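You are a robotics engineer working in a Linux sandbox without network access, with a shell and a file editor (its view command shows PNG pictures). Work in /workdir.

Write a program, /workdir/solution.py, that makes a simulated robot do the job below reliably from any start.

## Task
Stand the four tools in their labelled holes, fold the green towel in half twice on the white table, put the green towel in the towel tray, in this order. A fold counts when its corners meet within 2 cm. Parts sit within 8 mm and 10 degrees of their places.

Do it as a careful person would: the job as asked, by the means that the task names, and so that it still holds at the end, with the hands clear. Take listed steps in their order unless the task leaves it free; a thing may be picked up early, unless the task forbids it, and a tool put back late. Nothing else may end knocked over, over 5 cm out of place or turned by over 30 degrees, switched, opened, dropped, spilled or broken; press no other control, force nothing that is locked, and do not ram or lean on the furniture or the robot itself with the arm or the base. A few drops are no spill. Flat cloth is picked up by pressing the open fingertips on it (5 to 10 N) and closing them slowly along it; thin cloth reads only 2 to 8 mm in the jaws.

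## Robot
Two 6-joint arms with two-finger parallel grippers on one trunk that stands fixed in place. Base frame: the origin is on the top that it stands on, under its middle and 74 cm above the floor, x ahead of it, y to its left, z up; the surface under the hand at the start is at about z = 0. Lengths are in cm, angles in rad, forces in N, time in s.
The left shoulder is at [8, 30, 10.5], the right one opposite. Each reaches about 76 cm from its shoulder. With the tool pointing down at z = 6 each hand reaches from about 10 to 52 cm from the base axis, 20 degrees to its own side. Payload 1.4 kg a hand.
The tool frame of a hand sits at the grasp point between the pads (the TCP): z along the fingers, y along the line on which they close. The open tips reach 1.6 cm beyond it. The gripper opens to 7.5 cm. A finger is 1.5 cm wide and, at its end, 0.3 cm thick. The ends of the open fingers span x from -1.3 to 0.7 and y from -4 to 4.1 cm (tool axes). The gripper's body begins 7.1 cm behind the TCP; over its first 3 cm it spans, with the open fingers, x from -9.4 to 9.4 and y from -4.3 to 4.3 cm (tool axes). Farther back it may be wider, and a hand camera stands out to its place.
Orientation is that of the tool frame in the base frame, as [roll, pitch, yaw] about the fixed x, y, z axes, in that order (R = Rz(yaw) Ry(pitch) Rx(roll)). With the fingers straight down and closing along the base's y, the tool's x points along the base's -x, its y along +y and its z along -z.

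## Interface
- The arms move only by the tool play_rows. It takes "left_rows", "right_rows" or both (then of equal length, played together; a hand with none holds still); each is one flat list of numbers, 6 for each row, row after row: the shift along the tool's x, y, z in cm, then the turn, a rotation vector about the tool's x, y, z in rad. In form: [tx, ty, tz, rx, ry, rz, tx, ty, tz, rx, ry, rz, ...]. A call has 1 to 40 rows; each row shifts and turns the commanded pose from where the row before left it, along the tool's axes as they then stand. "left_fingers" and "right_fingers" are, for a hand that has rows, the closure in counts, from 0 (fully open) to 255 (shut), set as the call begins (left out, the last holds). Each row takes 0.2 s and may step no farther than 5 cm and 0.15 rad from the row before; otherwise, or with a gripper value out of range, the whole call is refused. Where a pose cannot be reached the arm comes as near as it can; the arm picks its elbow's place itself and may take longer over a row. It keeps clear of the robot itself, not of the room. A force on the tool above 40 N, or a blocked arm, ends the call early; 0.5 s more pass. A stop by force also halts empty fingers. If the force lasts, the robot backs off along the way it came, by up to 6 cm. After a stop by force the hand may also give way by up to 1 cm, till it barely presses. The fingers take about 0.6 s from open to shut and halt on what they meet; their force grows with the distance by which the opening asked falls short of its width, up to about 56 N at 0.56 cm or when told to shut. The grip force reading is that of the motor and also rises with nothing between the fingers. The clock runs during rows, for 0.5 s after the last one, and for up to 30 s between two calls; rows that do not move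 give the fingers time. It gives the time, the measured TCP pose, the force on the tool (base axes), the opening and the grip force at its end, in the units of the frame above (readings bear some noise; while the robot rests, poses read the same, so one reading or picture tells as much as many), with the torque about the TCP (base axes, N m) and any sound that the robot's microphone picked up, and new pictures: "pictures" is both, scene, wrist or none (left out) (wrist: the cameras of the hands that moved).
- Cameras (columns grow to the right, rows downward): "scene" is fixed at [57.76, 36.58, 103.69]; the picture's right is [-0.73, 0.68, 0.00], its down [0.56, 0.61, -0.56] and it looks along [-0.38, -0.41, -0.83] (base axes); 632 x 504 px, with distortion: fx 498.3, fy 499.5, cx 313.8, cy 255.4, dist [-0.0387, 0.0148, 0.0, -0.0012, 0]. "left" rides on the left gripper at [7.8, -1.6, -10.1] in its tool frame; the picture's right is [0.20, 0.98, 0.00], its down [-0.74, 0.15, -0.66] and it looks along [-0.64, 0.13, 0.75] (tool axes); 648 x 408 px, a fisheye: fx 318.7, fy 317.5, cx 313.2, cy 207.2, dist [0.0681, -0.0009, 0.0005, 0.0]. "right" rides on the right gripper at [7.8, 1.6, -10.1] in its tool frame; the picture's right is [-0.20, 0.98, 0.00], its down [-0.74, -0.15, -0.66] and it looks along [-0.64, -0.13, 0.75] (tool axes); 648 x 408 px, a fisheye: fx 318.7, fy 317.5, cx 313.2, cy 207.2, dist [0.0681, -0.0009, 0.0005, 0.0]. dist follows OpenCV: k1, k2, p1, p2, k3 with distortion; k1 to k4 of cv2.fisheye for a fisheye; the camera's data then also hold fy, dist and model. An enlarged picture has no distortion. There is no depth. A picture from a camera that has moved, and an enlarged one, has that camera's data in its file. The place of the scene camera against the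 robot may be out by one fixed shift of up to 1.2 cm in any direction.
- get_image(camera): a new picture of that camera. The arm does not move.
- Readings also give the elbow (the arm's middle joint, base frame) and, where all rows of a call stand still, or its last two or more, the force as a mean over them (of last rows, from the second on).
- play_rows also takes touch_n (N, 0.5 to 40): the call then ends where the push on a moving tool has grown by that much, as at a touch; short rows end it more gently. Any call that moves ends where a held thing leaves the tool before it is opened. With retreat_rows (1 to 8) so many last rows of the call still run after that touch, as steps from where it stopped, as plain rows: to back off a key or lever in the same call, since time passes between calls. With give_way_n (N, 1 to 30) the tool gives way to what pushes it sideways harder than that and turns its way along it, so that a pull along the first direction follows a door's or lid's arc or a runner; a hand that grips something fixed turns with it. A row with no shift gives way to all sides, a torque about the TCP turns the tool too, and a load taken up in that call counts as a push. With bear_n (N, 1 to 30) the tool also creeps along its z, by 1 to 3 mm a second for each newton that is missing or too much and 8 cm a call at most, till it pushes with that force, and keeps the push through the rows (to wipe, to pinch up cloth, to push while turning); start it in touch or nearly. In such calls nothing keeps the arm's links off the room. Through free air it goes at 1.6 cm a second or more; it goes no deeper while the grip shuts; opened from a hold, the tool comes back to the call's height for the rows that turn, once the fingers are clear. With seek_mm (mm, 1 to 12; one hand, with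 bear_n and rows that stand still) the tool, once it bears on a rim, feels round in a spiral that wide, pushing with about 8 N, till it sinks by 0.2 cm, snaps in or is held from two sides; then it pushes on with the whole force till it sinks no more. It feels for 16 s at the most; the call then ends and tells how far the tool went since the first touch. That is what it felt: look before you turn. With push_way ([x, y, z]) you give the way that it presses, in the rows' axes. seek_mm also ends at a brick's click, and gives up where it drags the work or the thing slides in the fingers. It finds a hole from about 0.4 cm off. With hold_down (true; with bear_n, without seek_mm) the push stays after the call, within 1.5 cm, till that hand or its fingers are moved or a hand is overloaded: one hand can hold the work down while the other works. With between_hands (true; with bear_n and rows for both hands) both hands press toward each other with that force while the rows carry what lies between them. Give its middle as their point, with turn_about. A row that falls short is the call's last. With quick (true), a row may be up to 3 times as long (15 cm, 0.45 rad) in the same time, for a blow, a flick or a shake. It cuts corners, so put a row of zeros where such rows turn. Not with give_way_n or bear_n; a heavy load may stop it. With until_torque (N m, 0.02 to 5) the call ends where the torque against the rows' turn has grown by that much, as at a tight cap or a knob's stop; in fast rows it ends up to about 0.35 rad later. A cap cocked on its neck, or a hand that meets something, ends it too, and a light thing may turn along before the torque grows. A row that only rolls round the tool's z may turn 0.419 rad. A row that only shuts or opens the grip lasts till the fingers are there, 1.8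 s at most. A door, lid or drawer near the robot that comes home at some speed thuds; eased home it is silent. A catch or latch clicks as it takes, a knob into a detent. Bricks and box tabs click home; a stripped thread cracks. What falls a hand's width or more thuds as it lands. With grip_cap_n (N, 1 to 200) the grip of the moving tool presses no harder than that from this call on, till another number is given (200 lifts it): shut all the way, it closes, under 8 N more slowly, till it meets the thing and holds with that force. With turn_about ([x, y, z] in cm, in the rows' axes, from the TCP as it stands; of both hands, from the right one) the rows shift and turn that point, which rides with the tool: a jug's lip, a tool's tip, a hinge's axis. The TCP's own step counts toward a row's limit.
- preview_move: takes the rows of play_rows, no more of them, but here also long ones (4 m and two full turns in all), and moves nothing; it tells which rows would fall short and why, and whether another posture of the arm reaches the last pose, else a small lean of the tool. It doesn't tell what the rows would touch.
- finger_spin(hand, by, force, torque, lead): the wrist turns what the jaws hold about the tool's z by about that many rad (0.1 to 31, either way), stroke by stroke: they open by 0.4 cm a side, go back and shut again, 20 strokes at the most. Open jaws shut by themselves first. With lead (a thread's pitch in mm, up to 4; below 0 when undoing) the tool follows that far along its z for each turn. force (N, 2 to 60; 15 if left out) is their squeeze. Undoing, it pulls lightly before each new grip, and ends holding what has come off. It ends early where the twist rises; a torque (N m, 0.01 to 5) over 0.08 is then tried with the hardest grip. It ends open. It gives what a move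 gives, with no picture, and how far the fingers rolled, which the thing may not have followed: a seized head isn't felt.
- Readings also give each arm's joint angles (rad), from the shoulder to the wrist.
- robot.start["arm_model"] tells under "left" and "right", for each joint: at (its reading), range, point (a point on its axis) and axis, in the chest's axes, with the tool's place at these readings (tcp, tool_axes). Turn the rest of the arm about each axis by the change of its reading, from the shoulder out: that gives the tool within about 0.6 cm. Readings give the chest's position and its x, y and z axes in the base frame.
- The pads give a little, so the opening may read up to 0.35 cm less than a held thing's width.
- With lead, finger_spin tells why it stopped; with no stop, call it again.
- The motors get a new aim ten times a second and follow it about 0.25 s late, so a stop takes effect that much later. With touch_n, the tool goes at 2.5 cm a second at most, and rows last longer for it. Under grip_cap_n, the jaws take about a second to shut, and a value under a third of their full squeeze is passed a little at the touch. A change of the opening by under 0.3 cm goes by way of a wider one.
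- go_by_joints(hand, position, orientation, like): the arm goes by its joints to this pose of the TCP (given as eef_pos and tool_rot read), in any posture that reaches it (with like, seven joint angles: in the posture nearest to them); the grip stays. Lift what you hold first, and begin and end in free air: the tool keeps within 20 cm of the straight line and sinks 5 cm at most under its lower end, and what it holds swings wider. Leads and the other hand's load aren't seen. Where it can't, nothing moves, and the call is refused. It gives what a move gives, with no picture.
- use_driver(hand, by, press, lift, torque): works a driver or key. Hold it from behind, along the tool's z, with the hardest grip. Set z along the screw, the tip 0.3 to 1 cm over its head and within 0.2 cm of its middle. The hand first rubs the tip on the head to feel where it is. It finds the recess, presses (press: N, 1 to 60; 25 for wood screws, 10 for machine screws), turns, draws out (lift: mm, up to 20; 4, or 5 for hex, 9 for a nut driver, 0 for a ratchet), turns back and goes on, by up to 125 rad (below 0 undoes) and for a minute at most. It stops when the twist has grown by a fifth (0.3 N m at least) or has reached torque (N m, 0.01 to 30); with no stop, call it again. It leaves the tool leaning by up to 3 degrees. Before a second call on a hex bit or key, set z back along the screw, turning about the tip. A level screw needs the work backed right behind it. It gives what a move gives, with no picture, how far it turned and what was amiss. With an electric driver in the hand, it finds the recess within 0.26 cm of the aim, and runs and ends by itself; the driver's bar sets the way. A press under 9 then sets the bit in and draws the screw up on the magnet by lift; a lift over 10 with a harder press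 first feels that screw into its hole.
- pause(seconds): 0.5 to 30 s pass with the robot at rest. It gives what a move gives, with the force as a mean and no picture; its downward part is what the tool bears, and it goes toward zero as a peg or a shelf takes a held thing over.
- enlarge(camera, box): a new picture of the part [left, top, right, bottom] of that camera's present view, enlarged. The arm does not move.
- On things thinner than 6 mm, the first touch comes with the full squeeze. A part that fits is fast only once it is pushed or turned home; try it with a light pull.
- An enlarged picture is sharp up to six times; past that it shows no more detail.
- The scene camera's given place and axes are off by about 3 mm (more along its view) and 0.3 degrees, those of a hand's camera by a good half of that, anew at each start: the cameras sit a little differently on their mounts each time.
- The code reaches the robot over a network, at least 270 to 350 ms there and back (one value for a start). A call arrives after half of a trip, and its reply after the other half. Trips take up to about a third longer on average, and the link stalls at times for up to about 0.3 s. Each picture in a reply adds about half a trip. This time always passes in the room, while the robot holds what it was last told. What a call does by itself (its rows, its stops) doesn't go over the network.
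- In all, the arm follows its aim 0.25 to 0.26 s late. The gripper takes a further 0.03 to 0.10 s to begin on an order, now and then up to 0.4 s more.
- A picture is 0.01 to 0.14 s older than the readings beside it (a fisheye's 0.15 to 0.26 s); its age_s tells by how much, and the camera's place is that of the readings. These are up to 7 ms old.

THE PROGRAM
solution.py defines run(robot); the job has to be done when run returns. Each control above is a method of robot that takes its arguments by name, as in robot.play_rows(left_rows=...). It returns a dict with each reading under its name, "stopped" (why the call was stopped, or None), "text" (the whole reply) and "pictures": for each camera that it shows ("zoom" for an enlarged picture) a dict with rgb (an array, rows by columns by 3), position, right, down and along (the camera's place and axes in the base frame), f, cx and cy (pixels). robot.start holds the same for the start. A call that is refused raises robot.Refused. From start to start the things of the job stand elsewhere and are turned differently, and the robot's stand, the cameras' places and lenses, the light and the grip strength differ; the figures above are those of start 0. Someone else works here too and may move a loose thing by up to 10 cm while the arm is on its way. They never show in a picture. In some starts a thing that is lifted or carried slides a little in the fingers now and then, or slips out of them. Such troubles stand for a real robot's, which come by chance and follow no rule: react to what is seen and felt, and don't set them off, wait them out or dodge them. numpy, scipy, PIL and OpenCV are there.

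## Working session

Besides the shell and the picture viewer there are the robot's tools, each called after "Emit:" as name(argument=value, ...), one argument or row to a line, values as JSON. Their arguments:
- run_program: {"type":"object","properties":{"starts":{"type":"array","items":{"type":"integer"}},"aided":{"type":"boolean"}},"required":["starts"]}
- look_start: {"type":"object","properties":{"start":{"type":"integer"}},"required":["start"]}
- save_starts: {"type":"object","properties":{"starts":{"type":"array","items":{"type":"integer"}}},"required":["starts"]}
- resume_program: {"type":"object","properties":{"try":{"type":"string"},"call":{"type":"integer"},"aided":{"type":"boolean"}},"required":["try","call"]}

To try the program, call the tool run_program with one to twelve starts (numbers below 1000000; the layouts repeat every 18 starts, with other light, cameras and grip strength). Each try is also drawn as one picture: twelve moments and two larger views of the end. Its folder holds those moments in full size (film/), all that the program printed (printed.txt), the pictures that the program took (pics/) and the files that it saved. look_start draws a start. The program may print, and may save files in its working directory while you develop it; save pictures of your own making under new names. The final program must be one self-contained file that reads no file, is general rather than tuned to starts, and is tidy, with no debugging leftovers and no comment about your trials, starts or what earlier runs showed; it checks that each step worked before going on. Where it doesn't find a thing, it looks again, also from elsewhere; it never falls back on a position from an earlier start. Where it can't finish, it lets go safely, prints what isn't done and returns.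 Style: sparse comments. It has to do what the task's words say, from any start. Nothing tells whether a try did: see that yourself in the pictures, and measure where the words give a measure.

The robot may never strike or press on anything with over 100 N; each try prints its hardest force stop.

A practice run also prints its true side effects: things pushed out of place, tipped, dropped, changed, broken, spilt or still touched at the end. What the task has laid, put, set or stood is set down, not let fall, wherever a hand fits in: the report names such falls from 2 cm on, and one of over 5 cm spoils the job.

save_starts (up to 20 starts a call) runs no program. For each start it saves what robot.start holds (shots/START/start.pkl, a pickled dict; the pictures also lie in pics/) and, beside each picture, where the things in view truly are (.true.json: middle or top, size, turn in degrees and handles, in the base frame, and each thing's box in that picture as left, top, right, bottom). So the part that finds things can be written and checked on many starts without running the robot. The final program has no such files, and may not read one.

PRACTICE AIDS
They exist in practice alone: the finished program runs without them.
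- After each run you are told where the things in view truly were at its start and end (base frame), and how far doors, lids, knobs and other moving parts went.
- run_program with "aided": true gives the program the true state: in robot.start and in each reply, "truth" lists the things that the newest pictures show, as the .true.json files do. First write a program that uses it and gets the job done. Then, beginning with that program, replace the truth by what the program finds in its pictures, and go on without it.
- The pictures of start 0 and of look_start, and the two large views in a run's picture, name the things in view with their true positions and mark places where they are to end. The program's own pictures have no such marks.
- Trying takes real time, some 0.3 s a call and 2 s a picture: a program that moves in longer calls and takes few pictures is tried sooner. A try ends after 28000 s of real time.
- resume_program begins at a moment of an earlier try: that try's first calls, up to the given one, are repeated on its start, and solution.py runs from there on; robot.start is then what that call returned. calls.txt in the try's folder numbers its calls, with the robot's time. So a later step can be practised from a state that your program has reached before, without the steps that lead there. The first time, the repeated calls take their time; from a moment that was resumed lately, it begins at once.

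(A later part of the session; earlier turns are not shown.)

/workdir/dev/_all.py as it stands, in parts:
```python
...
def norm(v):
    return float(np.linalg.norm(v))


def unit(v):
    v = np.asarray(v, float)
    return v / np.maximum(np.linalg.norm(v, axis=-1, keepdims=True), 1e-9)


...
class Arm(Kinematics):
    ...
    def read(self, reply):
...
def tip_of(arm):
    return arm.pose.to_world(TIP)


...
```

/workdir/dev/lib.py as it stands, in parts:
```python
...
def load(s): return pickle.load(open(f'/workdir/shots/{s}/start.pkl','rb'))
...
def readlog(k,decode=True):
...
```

```bash
cd /workdir && cat dev/log.py dev/e29.py dev/sm.py dev/lm.py; cat src/55_tray.py src/10_camera.py
```

```text
import pickle as _pk, time as _tm, os as _os, traceback as _tb
np.set_printoptions(precision=2, suppress=True, linewidth=200)
TRUTH = {}
class Logged:
    def __init__(self, robot):
        self._r = robot; self.start = robot.start; self.Refused = robot.Refused; self.n = 0
        self.f = open('log.pkl', 'wb'); self._put('start', {}, robot.start); self.clock = 0
    def _put(self, name, kw, r):
        for t in r.get('truth') or []: TRUTH[t['name']] = t
        self.clock = r.get('clock', getattr(self, 'clock', 0))
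        rr = dict(r)
        rr['pictures'] = {c: {**p, 'rgb': cv2.imencode('.png', p['rgb'], [cv2.IMWRITE_PNG_COMPRESSION, 1])[1]} for c, p in (r.get('pictures') or {}).items()}
        _pk.dump((self.n, name, kw, rr), self.f); self.f.flush()
    def __getattr__(self, name):
        def f(**kw):
            self.n += 1
            r = getattr(self._r, name)(**kw)
            self._put(name, kw, r)
            short = [l for l in r['text'].split('\n') if 'out of reach' in l or 'sound' in l or 'left the' in l]
            if (r['stopped'] and 'touch_n' not in kw) or short: print('   !', self.n, r['stopped'], short)
            return r
        return f
def note(*a):
    print('[%d %.0fs]' % (ROBOT.n, ROBOT.clock), *[round(float(x), 3) if isinstance(x, (float, np.floating)) else x for x in a])
def towel_truth():
    t = TRUTH.get('green towel')
    return (t['own_corners'], t['lies_open'], t['top_z']) if t else None
def truth_of(tool):
    for k, t in TRUTH.items():
        if tool.name in k: return t['centre'], t['tilt'], t['foot_top_z'][0]
def dev_setup(robot):
    if 'scene' not in robot.start['pictures']: robot.start['pictures'] = robot.get_image(camera='scene')['pictures']
    rig = Rig(robot)
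    if robot.start['clock'] < 1: rig.move({a: [a.eased(a.pose.raised(h)) for h in (3, 6)] for a in rig.arms})
    for a in rig.arms:
        if a.opening > 1.5: rig.stand_aside(a, [a.base + [x, y, 0] for x in (-3, 3) for y in (-9, -6, 6, 9)])
    rig.calibrate_scene()
    return rig
RACK_DEV = [rod([15.5, y, 0], [15.5, y, h], r) for y, h, r in ((-53.2, 10.5, 1.8), (-48.4, 8.5, 1.3), (-43.8, 7, 1), (-39.3, 12.6, 1.2))] + [block(Pose([15.5, -46.45, 0], np.eye(3)), RACK_SOLIDS[1][0])]

def show(s):
    cs = s.corners(); note(round(s.area), [(np.round(c.pos[:2], 1).tolist(), round(np.degrees(c.angle))) for c in cs], towel_truth()); return cs
def dev_hands(rig):
    H = Hands(rig); H.obstacles = RACK_DEV
    for a in rig.arms: H.yaws[a] = a.joints[0] - a.joints[5]
    return H
VERBOSE = False
def cdiff():
    if not towel_truth(): return ['']
    c = np.array(towel_truth()[0]); return c[1] - c[0], c[2] - c[3], c[3] - c[0], 'max %.1f %.1f' % (cdist(c[:, :2], c[:, :2]).max(), cdist(c, c).max())
COLLECT = False; EXACT = [False]; STOP_AT = None; MAX_HUNTS = 99
class Stop(BaseException): pass
def dev_pics(rig, arms, what):
    if COLLECT and EXACT[0]:
        for a in arms: rig.hand_view(a)
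        note('pics', what, [tip_of(a) for a in arms], towel_truth())
        if what == 'shut': EXACT[0] = False
def dev_hover(H, pinches, way, d):
    EXACT[0] = True
    if not COLLECT: return
    for a, p in pinches.items():
        for s in (-1, 1):
            try:
                H.rig.travel(Space(a, H.around(a), 4.5), reaching(a, p.point + s * d * way + 3.5 * UP, p.yaw), jaws=p.jaws, rest=1); H.rig.hand_view(a); note('pics hover', a.name, s)
            except Failed as e: print('hover', e)
def dev_stage(job):
    note('==', job.steps[job.stage].__name__, job.tries)
    if job.stage == STOP_AT or job.tries[0] > MAX_HUNTS or _tm.time() - T0 > MAX_REAL: raise Stop()
def tail(extra=''):
    print(' ' * 1700); print(extra, towel_truth(), cdiff()[-1] if towel_truth() else '')
P = {}
def spread4():
    if not towel_truth(): return ['']
    c = np.array(towel_truth()[0]); return 'rel', (c - c.mean(0)).round(1).tolist(), 'max %.1f %.1f' % (cdist(c[:, :2], c[:, :2]).max(), cdist(c, c).max())
_note = note
def note(*a):
    import io, contextlib
    b = io.StringIO()
    with contextlib.redirect_stdout(b): _note(*a)
    import re
    print(re.sub(r'(\d\.\d{3})\d+', r'\1', b.getvalue().replace('np.float64', '').replace('array', '').rstrip()))
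def C(): return np.array(towel_truth()[0])
def Cs(): return C().round(1).tolist() if towel_truth() else ''
T0 = _tm.time(); MAX_REAL = 2400
def dev_look(H, arms, what):
    if VERBOSE:
        for a in arms: H.rig.hand_view(a)
        if VERBOSE > 1: H.rig.zoom(box_corners(at(TRUTH['green towel']['centre'], 2), [12, 13, 2]))
    note(what, [tip_of(a).round(1).tolist() for a in arms], Cs())
TRAYS = [(28.4,19.9),(28.8,22.7),(31,21.3),(28.2,20.7),(30,16.4),(32.7,21.3),(32.5,20.6),(27.2,21.5),(33,21.9),(33.7,18.7),(31.5,18.1),(27.2,22),(29.1,18.9),(27.1,22.9),(32.7,19.7),(26.6,19.6),(33.5,18.3),(27.1,19.1)]
VARIANTS = {}
def pick_variant():
    if 'tray' in TRUTH:
        P.update(VARIANTS.get(int(np.argmin(cdist([TRUTH['tray']['top'][:2]], TRAYS))), {})); print('VARIANT', P)
VERBOSE = 2
def resume_job(robot):
    rig = dev_setup(robot); job = TowelJob(rig); job.hands.fixtures = RACK_DEV; job.look_for_tray(rig.scene)
    return job
def pic(rig, arm, what, half=9):
    t = tip_of(arm)
    rig.zoom(box_corners(at(t, t[2] / 2), [half, half, t[2] / 2 + 2])); rig.hand_view(arm)
    note(what, t, arm.opening, arm.force, Cs())
def leaning(point, yaw, lean, jaws):
    """lower fingertip at point; positive lean tips the fingers to the left of yaw"""
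    rot = turn(lean * heading(yaw)) @ pointing(yaw)
    return Pose(point - rot @ vec(0, -np.sign(lean) * (jaws / 2 + 0.3) * (jaws > 0), 1.6), rot)
def side_pose(point, psi, tau, plate, jaws):
    rot = turn(tau * np.cross(heading(psi), UP)) @ pointing(psi + plate * np.pi / 2)
    return Pose(point - rot @ vec(0, -np.sign(rot[2, 1]) * (jaws / 2 + 0.3) * (jaws > 0), 1.6), rot)
def drag(job, arm, p, yaw, shift, jaws=7.4):
    H, rig = job.hands, job.rig
    pin = Pinch(p, yaw, jaws, p); H.yaws[arm] = pin.yaw; H.leans[arm] = 0
    rig.travel(Space(arm, H.around(arm)), reaching(arm, p + 5 * UP, yaw), jaws=jaws, rest=1)
    eased = H.press({arm: pin}, {arm: 0.0})
    rig.go(arm, arm.pose.moved(shift), step=0.6, bear_n=5)
    H.ease_off(eased); H.carry({arm: [tip_of(arm) + 5 * UP]}); note('dragged', Cs())
def next_variant():
    import fcntl
    with open('/workdir/dev/queue.txt', 'r+') as f:
        fcntl.flock(f, fcntl.LOCK_EX); lines = f.read().strip().split('\n'); f.seek(0); f.truncate(); f.write('\n'.join(lines[1:]))
    P.update(eval('dict(%s)' % lines[0])); print('VARIANT', P)
def run(robot):
    next_variant()
    job = resume_job(robot); job.stage = P.get('stage', 2)
    while job.stage < P.get('until', 5):
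        if not job.steps[job.stage](job.survey()): break
        job.stage += 1
    if job.stage < 5: job.survey()
# compact story of the towel part of each start of a run
import sys,glob,re
for d in sorted(glob.glob('/workdir/runs/%03d_*'%int(sys.argv[1]))):
    if len(sys.argv)>2 and d.split('start')[1] not in sys.argv[2:]: continue
    out=[]; on=False
    for l in open(d+'/notes.txt'):
        m=re.match(r'\[(\d+) \d+s\] (.*)',l); n,t=(m[1],m[2]) if m else ('',l.strip())
        if 'TOOLS DONE' in t or t.startswith('=='): on=True
        if t.startswith('Trying') or t.startswith('Giving'): out.append('<'+t[14:60]+'>')
        if not on: continue
        if t.startswith('=='):
            if out and out[-1].startswith('@'+n+' '): out.pop()
            out.append('@%s %s'%(n,t.split()[1].replace('lay_by_','').upper()))
        elif t.startswith('gripped'): out.append('g'+re.match(r'gripped \[(.*?)\]',t)[1].replace('0.','.').replace(' ',''))
        elif t.startswith('hangs'):
            z=[round(c[2]) for c in eval(t[t.index('['):])] if '[' in t else ''; out.append('h%d:%.0f%s'%(int(n),float(t.split()[1]),str(z).replace(' ','')))
        elif t.startswith('caught'): out.append('c%s:%s'%(n,t.split()[1]))
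        elif t.startswith('span'): out.append('span%s:%.1f'%(n,float(t.split()[1])))
        elif t.startswith('END'): out.append(t[t.index('max'):] if 'max' in t else t)
        elif t.startswith('Not done'): out.append('NOTDONE')
    print(d.split('start')[1]+':',' '.join(out)[:1500])
# lm.py run start cols size n1 n2 ... : montage of logged pictures (log call numbers), cropped round the green; n:cam picks the camera
import sys,cv2,numpy as np,pickle
def pics(run,start):
    out={}
    with open('/workdir/runs/%03d_start%d/log.pkl'%(run,start),'rb') as f:
        while True:
            try: e=pickle.load(f)
            except Exception: break
            if e[3]['pictures']: out[e[0]]=list(e[3]['pictures'].values())[0]['rgb']
    return out
cols,size=int(sys.argv[1]),int(sys.argv[2]); ims=[]; full=False
for a in sys.argv[3:]:
    if a=='full': full=True; continue
    if a=='crop': full=False; continue
    if '_' in a: run,start=map(int,a.split('_')); P=pics(run,start); continue
    n=max(k for k in P if k<=int(a))
    im=cv2.imdecode(P[n],1)[:,:,::-1].copy(); h=cv2.cvtColor(im,cv2.COLOR_BGR2HSV)
    m=cv2.morphologyEx(((h[...,0]>38)&(h[...,0]<70)&(h[...,1]>80)&(h[...,2]>25)).astype(np.uint8),cv2.MORPH_OPEN,np.ones((9,9)))
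    if m.any():
        k,lab,st,_=cv2.connectedComponentsWithStats(cv2.dilate(m,np.ones((15,15)))); m=(lab==1+np.argmax(st[1:,4])).astype(np.uint8)
    x,y,w,hh=cv2.boundingRect(m) if m.any() and not full else (20,20,im.shape[1]-40,im.shape[0]-40)
    W=max(w+40,int((hh+40)*4/3)); s=size/W
    o=cv2.warpAffine(cv2.GaussianBlur(im,(0,0),0.45/s) if s<0.8 else im,np.float32([[s,0,size/2-s*(x+w/2)],[0,s,size*3/8-s*(y+hh/2)]]),(size,size*3//4),flags=cv2.INTER_CUBIC)
    cv2.putText(o,'%d:%d'%(start,n),(4,14),0,0.45,(0,0,255),1); ims.append(o)
while len(ims)%cols: ims.append(np.zeros_like(ims[0]))
cv2.imwrite('/workdir/v/m.png',np.vstack([np.hstack(ims[i:i+cols]) for i in range(0,len(ims),cols)]))
# Tray frame: on the table under its middle, x along its length.
TRAY_HALF, TRAY_HEIGHT, TRAY_FLOOR = vec(13.0, 10.7), 2.5, 0.4
TRAY = box_corners([0, 0, TRAY_HEIGHT / 2], at(TRAY_HALF, TRAY_HEIGHT / 2))
QUADRANTS = np.array([[1, 1, 0], [-1, 1, 0], [-1, -1, 0], [1, -1, 0]])


def tray_contrast(view, shade, middles, yaw, gap):
    """How much darker it is inside the tray's outline than outside, for each place of its middle."""
    corners = (QUADRANTS * at(TRAY_HALF, 0)) @ turn(UP * yaw).T
    sides = []
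    for a, b in zip(corners, np.roll(corners, 1, 0)):
        edge, outward = middles[:, None] + np.linspace(a, b, 14)[2:-2], unit(a + b)
        edge[..., 2] = TRAY_HEIGHT * ((view.pos - edge) @ outward < 0)
        steps = sample(shade, view.project(edge + gap * outward)) - sample(shade, view.project(edge - gap * outward))
        sides.append(np.nan_to_num(np.tanh(steps / 0.8) * view.shows(view.project(edge), 8)).mean(1))
    return np.mean(sides, 0)


def find_tray(view):
    shade = np.log(cv2.GaussianBlur(view.rgb.mean(2).astype(np.float32), (0, 0), 0.7) + 6)
    shade[view.blind | grown(colour_mask(view, "green"), 2)] = np.nan
    middles, yaws = Map(TABLE_LOW + 9, TABLE_HIGH - 6, 1.2).points(), np.arange(0, np.pi, 0.08)
    for gap in (1.0, 0.5, 0.3):
        scores = np.array([tray_contrast(view, shade, middles, yaw, gap) for yaw in yaws])
        turned, placed = np.unravel_index(np.argmax(scores), scores.shape)
        middle, yaw = middles[placed], yaws[turned]
        middles, yaws = Map(middle - gap, middle + gap, gap / 5).points(), yaw + gap * np.linspace(-0.08, 0.08, 9)
    return Pose(middle, turn(UP * wrap(yaw, np.pi))) if scores.max() > 0.38 else None


class View:
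    """A picture together with the camera that took it."""

    def __init__(self, picture):
        self.rgb = picture["rgb"]
        self.pos = np.array(picture["position"], float)
        axes = np.column_stack([picture[k] for k in ("right", "down", "along")])
        self.rot = turn(rotvec(axes))
        self.focal = vec(picture["f"], picture.get("fy", picture["f"]))
        self.centre = vec(picture["cx"], picture["cy"])
        self.dist = np.array(picture.get("dist", np.zeros(5)), float)
        self.fisheye = picture.get("model") == "fisheye"
        self.size = vec(self.rgb.shape[1], self.rgb.shape[0])
        self.hsv = None
        self.blind = np.zeros(self.rgb.shape[:2], bool)

    def bend(self, xy):
        r2 = (xy ** 2).sum(-1, keepdims=True)
        k1, k2, p1, p2, k3 = self.dist
        x, y = xy[..., :1], xy[..., 1:]
        skew = np.concatenate([2 * p1 * x * y + p2 * (r2 + 2 * x * x), p1 * (r2 + 2 * y * y) + 2 * p2 * x * y], -1)
        return xy * (1 + r2 * (k1 + r2 * (k2 + r2 * k3))) + skew

    def fisheye_gain(self, angle):
        return 1 + sum(k * angle ** (2 * i + 2) for i, k in enumerate(self.dist))

    def project(self, points):
        c = (np.asarray(points, float) - self.pos) @ self.rot
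        if self.fisheye:
            r = np.maximum(np.linalg.norm(c[..., :2], axis=-1, keepdims=True), 1e-9)
            angle = np.arctan2(r, c[..., 2:])
            xy = c[..., :2] / r * angle * self.fisheye_gain(angle)
        else:
            xy = self.bend(c[..., :2] / np.maximum(c[..., 2:], 1e-3))
        return xy * self.focal + self.centre

    def rays(self, pixels):
        seen = (np.asarray(pixels, float) - self.centre) / self.focal
        if self.fisheye:
            angle = r = np.maximum(np.linalg.norm(seen, axis=-1, keepdims=True), 1e-9)
            for _ in range(8):
                angle = r / self.fisheye_gain(angle)
            c = np.concatenate([seen / r * np.sin(angle), np.cos(angle)], -1)
        else:
            xy = seen
            for _ in range(6):
                xy = xy + seen - self.bend(xy)
            c = unit(np.concatenate([xy, np.ones_like(xy[..., :1])], -1))
        return c @ self.rot.T

    def on_level(self, pixels, z=0.0):
        d = self.rays(pixels)
        return self.pos + d * (z - self.pos[2]) / np.minimum(d[..., 2:], -1e-3)

    def scale(self, point):
        """Pixels per cm at the point."""
        return self.focal[0] / norm(point - self.pos)

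    def shows(self, pixels, margin=0):
        return np.all((pixels >= margin) & (pixels <= self.size - 1 - margin), -1)

    def hides(self, points):
        return sample((~self.blind).astype(np.float32), self.project(points)) < 0.5

    def covered_by(self, points):
        mask = np.zeros(self.rgb.shape[:2], np.uint8)
        hull = cv2.convexHull(np.round(np.clip(self.project(points), -5000, 5000)).astype(np.int32))
        return cv2.fillConvexPoly(mask, hull, 1) > 0


class Map:
    """A level grid over the table; rows run along x, columns along y."""

    def __init__(self, low, high, cell):
        self.low, self.cell = np.asarray(low, float)[:2], cell
        axes = [np.arange(self.low[i], high[i], cell) for i in (0, 1)]
        self.xy = np.stack(np.meshgrid(*axes, indexing="ij"), -1)

    def points(self, z=0.0):
        return np.c_[self.xy.reshape(-1, 2), np.full(self.xy[..., 0].size, z)]

    def cells(self, xy):
        return (np.asarray(xy, float)[..., :2] - self.low) / self.cell

    def picture(self, view, z=0.0, image=None):
        return sample(view.rgb if image is None else image, view.project(self.points(z)).reshape(self.xy.shape))


def sample(image, pixels):
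    pixels = np.asarray(pixels, np.float32)
    if pixels.ndim == 2:
        return sample(image, pixels[None])[0]
    return cv2.remap(image, pixels, None, cv2.INTER_LINEAR)
```

```bash
cd /workdir && ls runs | tail -18 && python3 dev/sm.py 50 && cut -c1-260 runs/056_start29/notes.txt
```

```text
049_start32
049_start35
050_start18
050_start19
050_start20
050_start23
050_start24
050_start28
050_start29
050_start30
050_start32
050_start35
051_start29
052_start29
053_start29
054_start29
055_start29
056_start29
18: @86 DIAGONAL g.2 c113:0.16 span117:40.8 @127 DIAGONAL g.0 <the right hand does not hold the towel> @145 DIAGONAL max 41.4 41.4 real time 304 cpu 17
19: @105 DIAGONAL g.2 c132:0.18 span136:42.7 @146 FOLD_ONCE g.29,.23 @189 FOLD_TWICE g.42 @226 PUT_AWAY g.33 @250 LIES_IN_TRAY max 6.1 6.1 real time 753 cpu 25
20: @99 DIAGONAL g.14 c126:0.12 span130:43.7 @140 DIAGONAL g.29 c167:0.18 span171:39.1 @181 FOLD_ONCE g.22,.41 <the towel's corners do not lie flat yet> @224 FOLD_ONCE g.22,.38 <the towel's corners do not lie flat yet> @265 FOLD_ONCE g.25,.47 <the towel's corners do not lie flat yet> @307 FOLD_ONCE max 39.1 39.1 real time 943 cpu 26
23: <the brush is not in the fingers> @108 DIAGONAL g.16 c141:0.00 c155:0.00 c174:0.00 <the towel's lowest corner was not caught> @184 DIAGONAL g.31 c211:0.26 span215:39.6 @225 FOLD_ONCE g.2,.2 @269 FOLD_TWICE g.36 @302 DIAGONAL max 13.2 13.2 real time 826 cpu 27
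24: @91 DIAGONAL g.2 c115:0.17 span119:45.5 @129 DIAGONAL g.28 c152:0.13 span156:48.2 @166 FOLD_ONCE g.19,.19 @212 FOLD_TWICE g.36 @244 PUT_AWAY max 12.6 12.6 real time 659 cpu 23
28: @98 DIAGONAL g.12 c120:0.17 span124:46.3 @134 FOLD_ONCE g.2,.22 <the towel's corners do not lie flat yet> @170 FOLD_ONCE g.23,.01 <the right hand does not hold the towel> @193 FOLD_ONCE g.25,.24 @235 FOLD_TWICE g.44 @271 DIAGONAL g.22 <the towel's lowest corner is not to be made ou> @307 FOLD_ONCE max 15.2 15.2 real time 912 cpu 28
29: @87 DIAGONAL g.16 c113:0.19 span117:45.4 @127 FOLD_ONCE g.28,.01 <the right hand does not hold the towel> @152 FOLD_ONCE g.25,.22 @198 FOLD_TWICE g.41 @231 PUT_AWAY g.40 @255 LIES_IN_TRAY max 13.4 13.4 real time 762 cpu 25
30: @83 DIAGONAL g.14 c102:0.00 c116:0.11 span120:44.0 @130 DIAGONAL g.0 <the right hand does not hold the towel> @150 DIAGONAL max 43.4 43.4 real time 364 cpu 17
32: @100 DIAGONAL g.19 c131:0.18 span135:41.1 @145 FOLD_ONCE g.01,.34 <the left hand does not hold the towel> @167 FOLD_ONCE g.14,.32 <the towel's corners do not lie flat yet> @206 DIAGONAL g.25 c237:0.24 span241:37.1 @251 FOLD_ONCE g.25,.19 @295 FOLD_TWICE g.31 @328 PUT_AWAY max 14.7 14.7 real time 963 cpu 30
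35: @102 DIAGONAL g.21 c130:0.19 span134:44.2 @144 FOLD_ONCE g.23,.18 @187 FOLD_TWICE g.34 @218 DIAGONAL g.19 <the right hand does not hold the towel> @236 DIAGONAL max 15.5 15.5 real time 668 cpu 24
VARIANT {}
VARIANT {'jaws2': 2.6}
[3 412s] scene shift [ 0.41  0.36 -0.1 ] [True, True]
[6 417s] strip? [14.91 40.05  0.  ] 0.981 (([-0.6, -0.2,  0. ]), ([ 0.2,  0.2, -0.2]), ([ 0.4, 39.3,  0.2]), 'max 39.7 39.7')
[8 425s] match [0.7 1.4] 0.955
[16 437s] match [0.5 1.1] 0.953
[16 437s] down [('right', ([0.04, 0.37]), (0.448), (-0.026))]
[23 448s] match [0.5 1. ] 0.952
[23 448s] down [('right', ([0.12, 0.18]), (0.398), (-0.026))]
[26 454s] gripped [0.2] [[43.8, -33.6, 0.1], [43.2, -33.8, 0.1], [43.3, 5.7, 0.1], [44.2, 5.9, 0.1]]
[28 454s] bit [[37.1, 5.9, 1.6]] [[43.8, -33.6, 0.1], [43.2, -33.8, 0.1], [43.3, 5.7, 0.1], [44.2, 5.9, 0.1]]
[30 461s] match [0.6 0. ] 0.967
[30 461s] over [ 36.01 -33.98   0.  ] [[43.8, -33.6, 0.1], [43.2, -33.8, 0.1], [39.0, -23.5, 6.1], [40.0, -23.1, 5.8]]
[34 465s] low [[36.1, -34.0, 1.7]] [[44.1, -33.8, 0.3], [43.2, -33.8, 0.2], [39.4, -28.9, 4.6], [40.2, -28.7, 4.8]]
[39 473s] pack? [16.6 20.   0. ] 0.972 rel [[0.1, 0.2, -0.2], [-0.8, 0.2, -0.2], [-0.7, 0.1, 0.6], [1.2, -0.3, -0.2]] max 2.1 2.1
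[41 481s] match [0.7 1.7] 0.973
[51 504s] slid [16.49 20.33  0.  ] 0.967 rel [[0.1, -0.0, -0.2], [-0.7, -0.1, -0.2], [-0.5, 0.2, 0.6], [1.2, -0.0, -0.2]] max 1.9 1.9
[53 511s] match [ 0.3 -1.2] 0.977
[60 521s] match [ 0.  -1.1] 0.976
[60 521s] down [('left', ([ 0.23, -0.17]), (0.583), (-0.035))]
[63 527s] gripped [0.25] [[41.1, -16.4, 0.2], [40.3, -16.6, 0.1], [40.6, -16.0, 1.0], [42.2, -16.5, 0.1]]
[65 527s] bit [[30.4, -0.7, 1.8]] [[41.1, -16.4, 0.2], [40.3, -16.6, 0.1], [40.6, -16.0, 1.0], [42.2, -16.5, 0.1]]
[68 532s] rim [[28.1, 14.7, 4.7]] [[38.6, -1.3, 0.2], [37.7, -1.5, 0.1], [38.0, -0.8, 1.0], [39.6, -1.3, 0.1]]
[71 538s] in [[26.0, 32.1, 4.2]] [[35.6, 14.1, 0.7], [34.7, 13.9, 0.5], [35.1, 14.5, 1.4], [36.6, 14.2, 0.7]]
[75 542s] low [[26.1, 30.5, 3.0]] [[35.6, 14.1, 0.7], [34.7, 13.9, 0.5], [35.1, 14.4, 1.4], [36.6, 14.2, 0.7]]
[80 549s] tray? [ 8.35 11.67  0.  ] [16.66 20.36  0.  ] 0.956 rel [[0.1, -0.0, -0.1], [-0.8, -0.2, -0.3], [-0.4, 0.3, 0.6], [1.1, 0.1, -0.1]] max 1.9 1.9
END rel [[0.1, -0.0, -0.1], [-0.8, -0.2, -0.3], [-0.4, 0.3, 0.6], [1.1, 0.1, -0.1]] max 1.9 1.9 real time 218 cpu 10
```

```bash
cd /workdir && python3 dev/lm.py 3 520 56_29 6 27 33 39 41 80
```

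```text
(no output)
```

View /workdir/v/m.png

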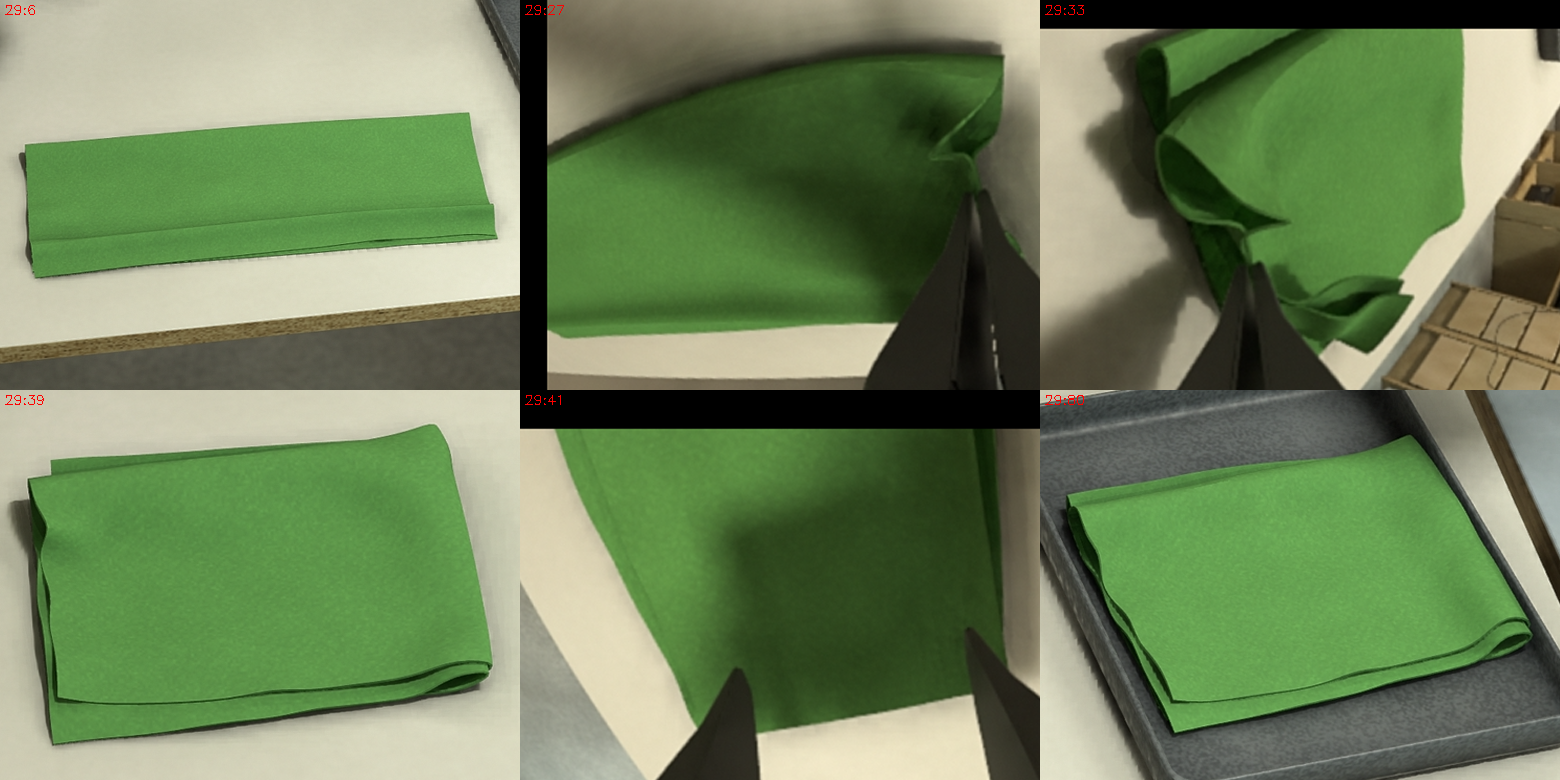

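```bash
cd /workdir && python3 - <<'E'
import pickle,glob,numpy as np
for f in sorted(glob.glob('shots/*/start.pkl'),key=lambda f:int(f.split('/')[1])):
    s=pickle.load(open(f,'rb')); p=s['pictures']['scene']; print(f.split('/')[1],np.round(p['position']).astype(int).tolist(),round(p['f']),end=' | ')
E
echo; cat dev/dry.py; cat dev/ed.py; cat dev/lib.py
```

```text
0 [58, 37, 104] 498 | 1 [91, -27, 94] 546 | 2 [22, 63, 97] 490 | 3 [68, -51, 104] 461 | 4 [126, -22, 106] 650 | 5 [91, -45, 87] 519 | 6 [102, -11, 81] 501 | 7 [99, -33, 82] 540 | 8 [111, 20, 118] 650 | 9 [15, 60, 99] 484 | 10 [24, 64, 95] 496 | 11 [90, -40, 90] 535 | 12 [93, 2, 90] 500 | 13 [102, -24, 81] 509 | 14 [103, -12, 78] 499 | 15 [56, 59, 88] 512 | 16 [96, 4, 85] 497 | 17 [67, 35, 99] 492 | 
exec(open('/workdir/dev/lib.py').read())
exec(open('/workdir/dev/log.py').read().replace("_note = note","_note = lambda *a: None"))
def rect(c,size,ang=0):
    l=Pose(c,turn(UP*ang)).to_local(TABLE.points()); return Shape(rig.scene,(abs(l[:,:2])<np.array(size)/2).all(1).reshape(TABLE.xy.shape[:2]))
EMPTY=-1
def note(*a): pass
for s in map(int,sys.argv[1:]):
    d=load(s); F=Fake(d); rig=Rig(F); J=TowelJob(rig); H=J.hands; H.fixtures=RACK_DEV; t=truth(s)["tray"]; J.tray=Pose(at(t["top"],0),turn(UP*wrap(np.radians(t["yaw"]-90),np.pi))); J.look_for_tray(rig.scene)
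    H.check_hold=lambda:0; H.offset=lambda *a: np.zeros(3)
    L,R=rig.arms
    def aside():
        for a in rig.arms: rig.stand_aside(a,WORK_AREA,H.around(a),always=True)
    class V: pass
    def hv(a):
        v=V(); v.pos=a.pose.to_world([7.8,-1.6,-10.1]); return v
    rig.hand_view=hv
    lowest_ray=lambda v:(T-v.pos)/norm((T-v.pos)[:2])
    def attempt(name,f):
        aside(); F.worst=9; F.rows=0
        try: r=f()
        except Failed as e: r=e; H.let_go()
        print(s,name,r,round(F.worst,2),F.rows,end=' | ')
    for off in ([(-8,-3,-45),(7,3,-46),(-3,7,-47),(0,-3,-28)] if s==int(sys.argv[1]) else []):
        T=HOIST+off; attempt('diag',lambda:J.lay_by_diagonal(rect([27,-10,0],[12,20])))
    J.tries=[1]*6
    J.close_up=lambda sp: rect([30,-19,0],[28,39],0.03)
    attempt('once',lambda:J.fold_once(rect([30,-17,0],[22,39],0.3)))
    attempt('twice',lambda:J.fold_twice(rect([37,-19,0],[14.6,39.5],0.03)))
    J.survey=lambda:(aside(),rect(J.tray.pos-27*J.tray.rot[:,1],[15,20],wrap(bearing(J.tray.rot[:,0]),np.pi/2)))[1]
    attempt('put',lambda:J.put_away(rect([37,-25,0],[15,20],0.05))); print()
def sub(f,*pairs):
    p='/workdir/src/'+f; s=open(p).read()
    for a,b in zip(pairs[::2],pairs[1::2]):
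        assert s.count(a)==1,(s.count(a),a)
        s=s.replace(a,b)
    open(p,'w').write(s)
def setdef(f,name,new):
    """replace a function or method by name"""
    import re
    p='/workdir/src/'+f; L=open(p).read().split('\n')
    idx=[i for i,l in enumerate(L) if re.match(r'\s*(def|class) '+name+r'\b',l)]; assert len(idx)==1,(name,idx)
    i=idx[0]; ind=len(L[i])-len(L[i].lstrip()); j=i+1
    while j<len(L) and (not L[j].strip() or len(L[j])-len(L[j].lstrip())>ind): j+=1
    while not L[j-1].strip(): j-=1
    if not new.strip():
        while not L[i-1].strip() and i>0: i-=1
    L[i:j]=new.strip('\n').split('\n') if new.strip() else []
    open(p,'w').write('\n'.join(L))
import glob,pickle,json,os,sys
_src=''.join(open(f).read() for f in sorted(glob.glob('/workdir/src/*.py')))
exec(compile(_src,'/workdir/dev/_all.py','exec'))
open('/workdir/dev/_all.py','w').write(_src)
np.set_printoptions(precision=2,suppress=True,linewidth=200)
def load(s): return pickle.load(open(f'/workdir/shots/{s}/start.pkl','rb'))
def truth(s,cam='scene'): return {t['name']:t for t in json.load(open(f'/workdir/shots/{s}/pics/000_{cam}.true.json'))['things']}
def pic(path):
    d=json.load(open(path[:-4]+'.json')); d['rgb']=cv2.imread(path)[:,:,::-1].copy(); return d
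def save(name,rgb): cv2.imwrite('/workdir/v/'+name+'.png',rgb[:,:,::-1] if rgb.ndim==3 else rgb)
def tile(ims,cols):
    ims=[i if i.ndim==3 else np.dstack([i]*3) for i in ims]
    h=max(i.shape[0] for i in ims); w=max(i.shape[1] for i in ims)
    ims=[cv2.copyMakeBorder(i,0,h-i.shape[0],0,w-i.shape[1],0) for i in ims]
    while len(ims)%cols: ims.append(np.zeros_like(ims[0]))
    return np.vstack([np.hstack(ims[i:i+cols]) for i in range(0,len(ims),cols)])
def poly(im,px,col=(255,0,0),closed=True,th=1):
    cv2.polylines(im,[np.round(np.clip(px,-3000,3000)*16).astype(np.int32)],closed,col,th,cv2.LINE_AA,4)
def note(*a): print(*a)
def rundir(k): return glob.glob('/workdir/runs/%03d_*'%k)[0] if isinstance(k,int) else '/workdir/runs/%03d_start%d'%k
def readlog(k,decode=True):
    out=[]
    with open(rundir(k)+'/log.pkl','rb') as f:
        while True:
            try: e=pickle.load(f)
            except Exception: break
            if decode:
                for p in e[3]['pictures'].values(): p['rgb']=cv2.imdecode(p['rgb'],1)
            out.append(e)
    return out
def tr(r): return {t['name']:t for t in r.get('truth') or []}
def label(im,s): cv2.putText(im,str(s),(4,16),0,0.55,(255,0,0),2); return im
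def hview(L,n,side='right'):
    v=View(L[n][3]['pictures'][side]); m=n
    while side+'_eef_pos' not in L[m][3]: m-=1
    arm=Arm(side,L[0][3]); arm.read(L[m][3]); o=arm.opening
    v.blind=grown(np.any([v.covered_by(arm.pose.to_world(p)) for p in [finger_points(o,1),finger_points(o,-1),PALM]],0),5)
    return v,arm
def crop(v,pts,draw,scale=3,pad=25,mask=None):
    px=v.project(pts); lo=np.maximum(px.min(0)-pad,0).astype(int); hi=np.minimum(px.max(0)+pad,v.size).astype(int)
    im=v.rgb[lo[1]:hi[1],lo[0]:hi[0]]; im=np.clip(im*(190/np.percentile(v.rgb,90)),0,255).astype(np.uint8)
    im=cv2.resize(im,None,fx=scale,fy=scale,interpolation=cv2.INTER_CUBIC)
    if mask is not None:
        m=cv2.resize(mask[lo[1]:hi[1],lo[0]:hi[0]].astype(np.uint8),None,fx=scale,fy=scale,interpolation=cv2.INTER_NEAREST)
        cv2.drawContours(im,cv2.findContours(m,cv2.RETR_LIST,cv2.CHAIN_APPROX_NONE)[0],-1,(0,255,0),1)
    for p in draw: poly(im,(cv2.convexHull(v.project(p).astype(np.float32))[:,0]-lo+0.5)*scale-0.5,(0,0,255))
    return im
class Fake:
    """kinematics only"""
    def __init__(s,d):
        s.start=d; s.arms={n:Arm(n,d) for n in ('left','right')}; s.rows=0; s.worst=9
    def get_image(s,camera): return {'pictures':s.start['pictures']}
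    def play_rows(s,**k):
        r={'stopped':None}
        for n,a in s.arms.items():
            for row in np.reshape(k.get(n+'_rows',[]),(-1,6)):
                a.pose=Pose(a.pose.to_world(row[:3]),a.pose.rot@turn(row[3:])); s.rows+=1; s.worst=min(s.worst,a.margin(a.pose))
            if n+'_fingers' in k: a.opening=7.5*(1-k[n+'_fingers']/255)
            q=np.zeros(7); q[a.USED]=a.inverse(a.pose)*a.sign+a.ZERO
            r.update({n+'_eef_pos':a.pose.pos,n+'_tool_rot':Rotation.from_matrix(a.pose.rot).as_euler('xyz'),n+'_joint angles':q,n+'_ft_force':[0,0,0],n+'_torque':[0,0,0],n+'_gripper_width':a.opening})
        return r
VERBOSE = False
```

```bash
cd /workdir && python3 dev/lm.py 5 330 50_18 127 50_19 146 50_20 140 181 50_23 225 50_24 129 166 50_28 134 50_29 127 50_30 130 50_32 145 251 50_35 144 50_19 105 50_20 224
```

```text
(no output)
```

View /workdir/v/m.png

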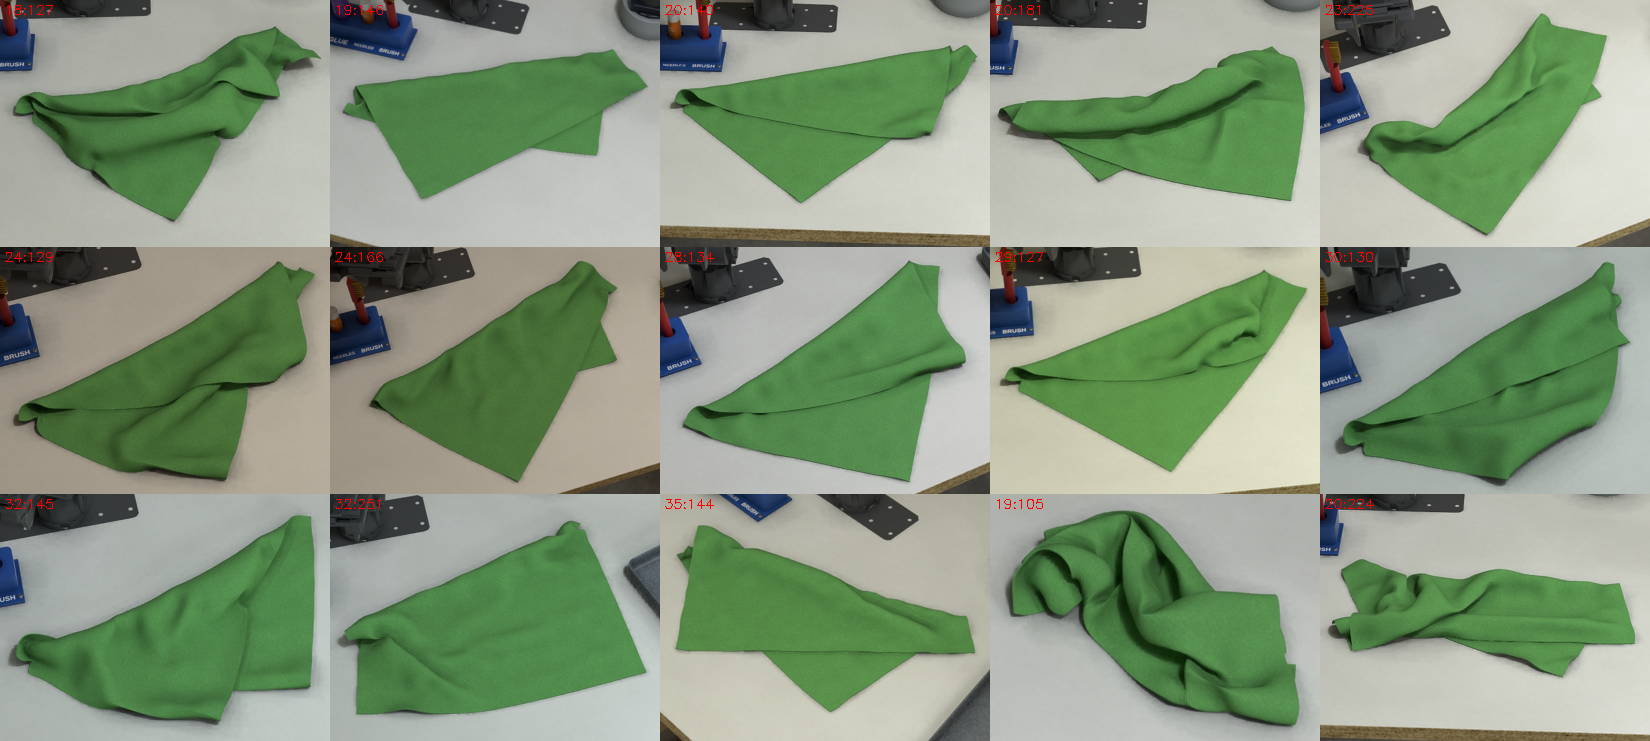

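```bash
cd /workdir
python3 - <<'E'
exec(open('/workdir/dev/lib.py').read())
for s in (18,19,20,23,24,28,29,30,32,35):
    L=readlog((50,s),False); A=[Arm(n,L[0][3]) for n in ('left','right')]; out=[]
    for n,name,kw,r in L[1:]:
        for a in A: a.read(r)
        if name=='play_rows' and all(0.07<a.opening<0.7 for a in A) and min(tip_of(a)[2] for a in A)>9:
            d=tip_of(A[1])-tip_of(A[0]); u=unit(d)
            out.append('%d:%.1f(%.1f,%.1f)'%(n,norm(d),A[0].force@u,-A[1].force@u))
    print(s,' '.join(out[:14]))
print([k for k in r if 'force' in k])
E
```

```text
18 112:40.2(0.2,-0.5) 114:40.2(0.1,-0.7) 115:37.3(0.3,-0.2) 116:30.0(0.7,0.0) 117:36.5(-1.1,1.9) 118:40.1(1.1,0.7)
19 131:41.9(0.2,-0.5) 133:41.9(0.2,-0.2) 134:39.1(-1.1,-0.2) 135:31.8(0.5,5.1) 136:40.4(-1.0,-1.0) 137:44.0(-0.2,0.6) 163:34.7(1.6,0.6) 165:35.1(0.5,0.6)
20 125:43.0(-0.1,0.7) 127:43.0(-0.3,0.4) 128:40.0(0.7,-0.1) 129:36.0(-0.3,5.0) 130:41.2(5.4,3.1) 131:43.6(0.1,-0.0) 166:38.0(0.1,0.1) 168:38.1(0.1,0.3) 169:36.4(0.6,0.1) 170:30.5(0.9,4.7) 171:34.7(-2.7,-0.5) 172:38.4(0.6,0.8) 202:32.8(0.8,0.4) 204:32.4(2.7,0.9)
23 210:38.3(-0.0,0.2) 212:38.3(-0.0,0.5) 213:36.2(-1.8,0.3) 214:29.1(0.3,3.0) 215:35.8(2.2,1.4) 216:38.7(0.9,0.7) 241:34.5(-1.6,0.2) 243:34.4(1.5,-1.2)
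24 114:44.2(0.2,0.1) 116:44.2(0.2,0.1) 117:41.6(-0.2,1.5) 118:35.0(0.3,3.6) 119:40.4(2.8,-0.9) 120:43.7(0.3,0.6) 151:47.1(-0.1,1.0) 153:47.1(0.0,1.1) 154:44.2(-0.9,0.6) 155:37.2(0.6,-0.7) 156:40.6(1.8,-2.0) 157:43.9(1.1,1.3) 184:34.6(-0.5,0.2) 186:34.6(2.0,-0.1)
28 119:45.2(0.3,1.0) 121:45.2(0.3,1.2) 122:42.8(-0.4,0.7) 123:40.3(0.6,6.1) 124:40.8(0.0,1.7) 125:43.6(1.1,1.6) 148:33.5(2.4,0.4) 150:34.2(-1.4,0.1) 209:34.6(1.5,0.4) 211:34.5(1.6,-0.8)
29 112:44.8(0.3,1.2) 114:44.8(0.7,1.0) 115:42.0(-1.2,0.6) 116:37.5(0.4,-2.4) 117:40.4(3.1,-2.1) 118:43.9(1.0,0.0) 171:35.1(0.4,0.8) 173:34.6(2.0,0.8)
30 115:42.5(0.4,0.8) 117:42.5(0.4,0.8) 118:40.2(0.8,1.4) 119:35.0(-0.0,-3.5) 120:40.5(4.3,-0.5) 121:43.8(0.4,1.0)
32 130:40.4(0.1,1.4) 132:40.4(-0.1,1.5) 133:37.2(-0.2,0.2) 134:30.7(0.6,-4.0) 135:36.6(1.2,1.9) 136:40.6(-2.8,-0.4) 186:30.9(-0.6,0.1) 188:30.7(2.5,0.6) 236:35.8(0.1,-0.5) 238:35.8(-0.2,-0.3) 239:34.1(0.6,-1.6) 240:29.1(0.4,3.3) 241:33.3(0.9,1.1) 242:36.3(0.1,1.4)
35 129:43.2(0.2,0.0) 131:43.2(0.2,-0.3) 132:40.1(-1.2,-0.4) 133:31.7(-0.5,5.0) 134:40.5(4.2,-1.8) 135:43.7(0.5,0.8) 161:34.5(0.5,0.1) 163:34.7(1.1,-0.7)
[]
```

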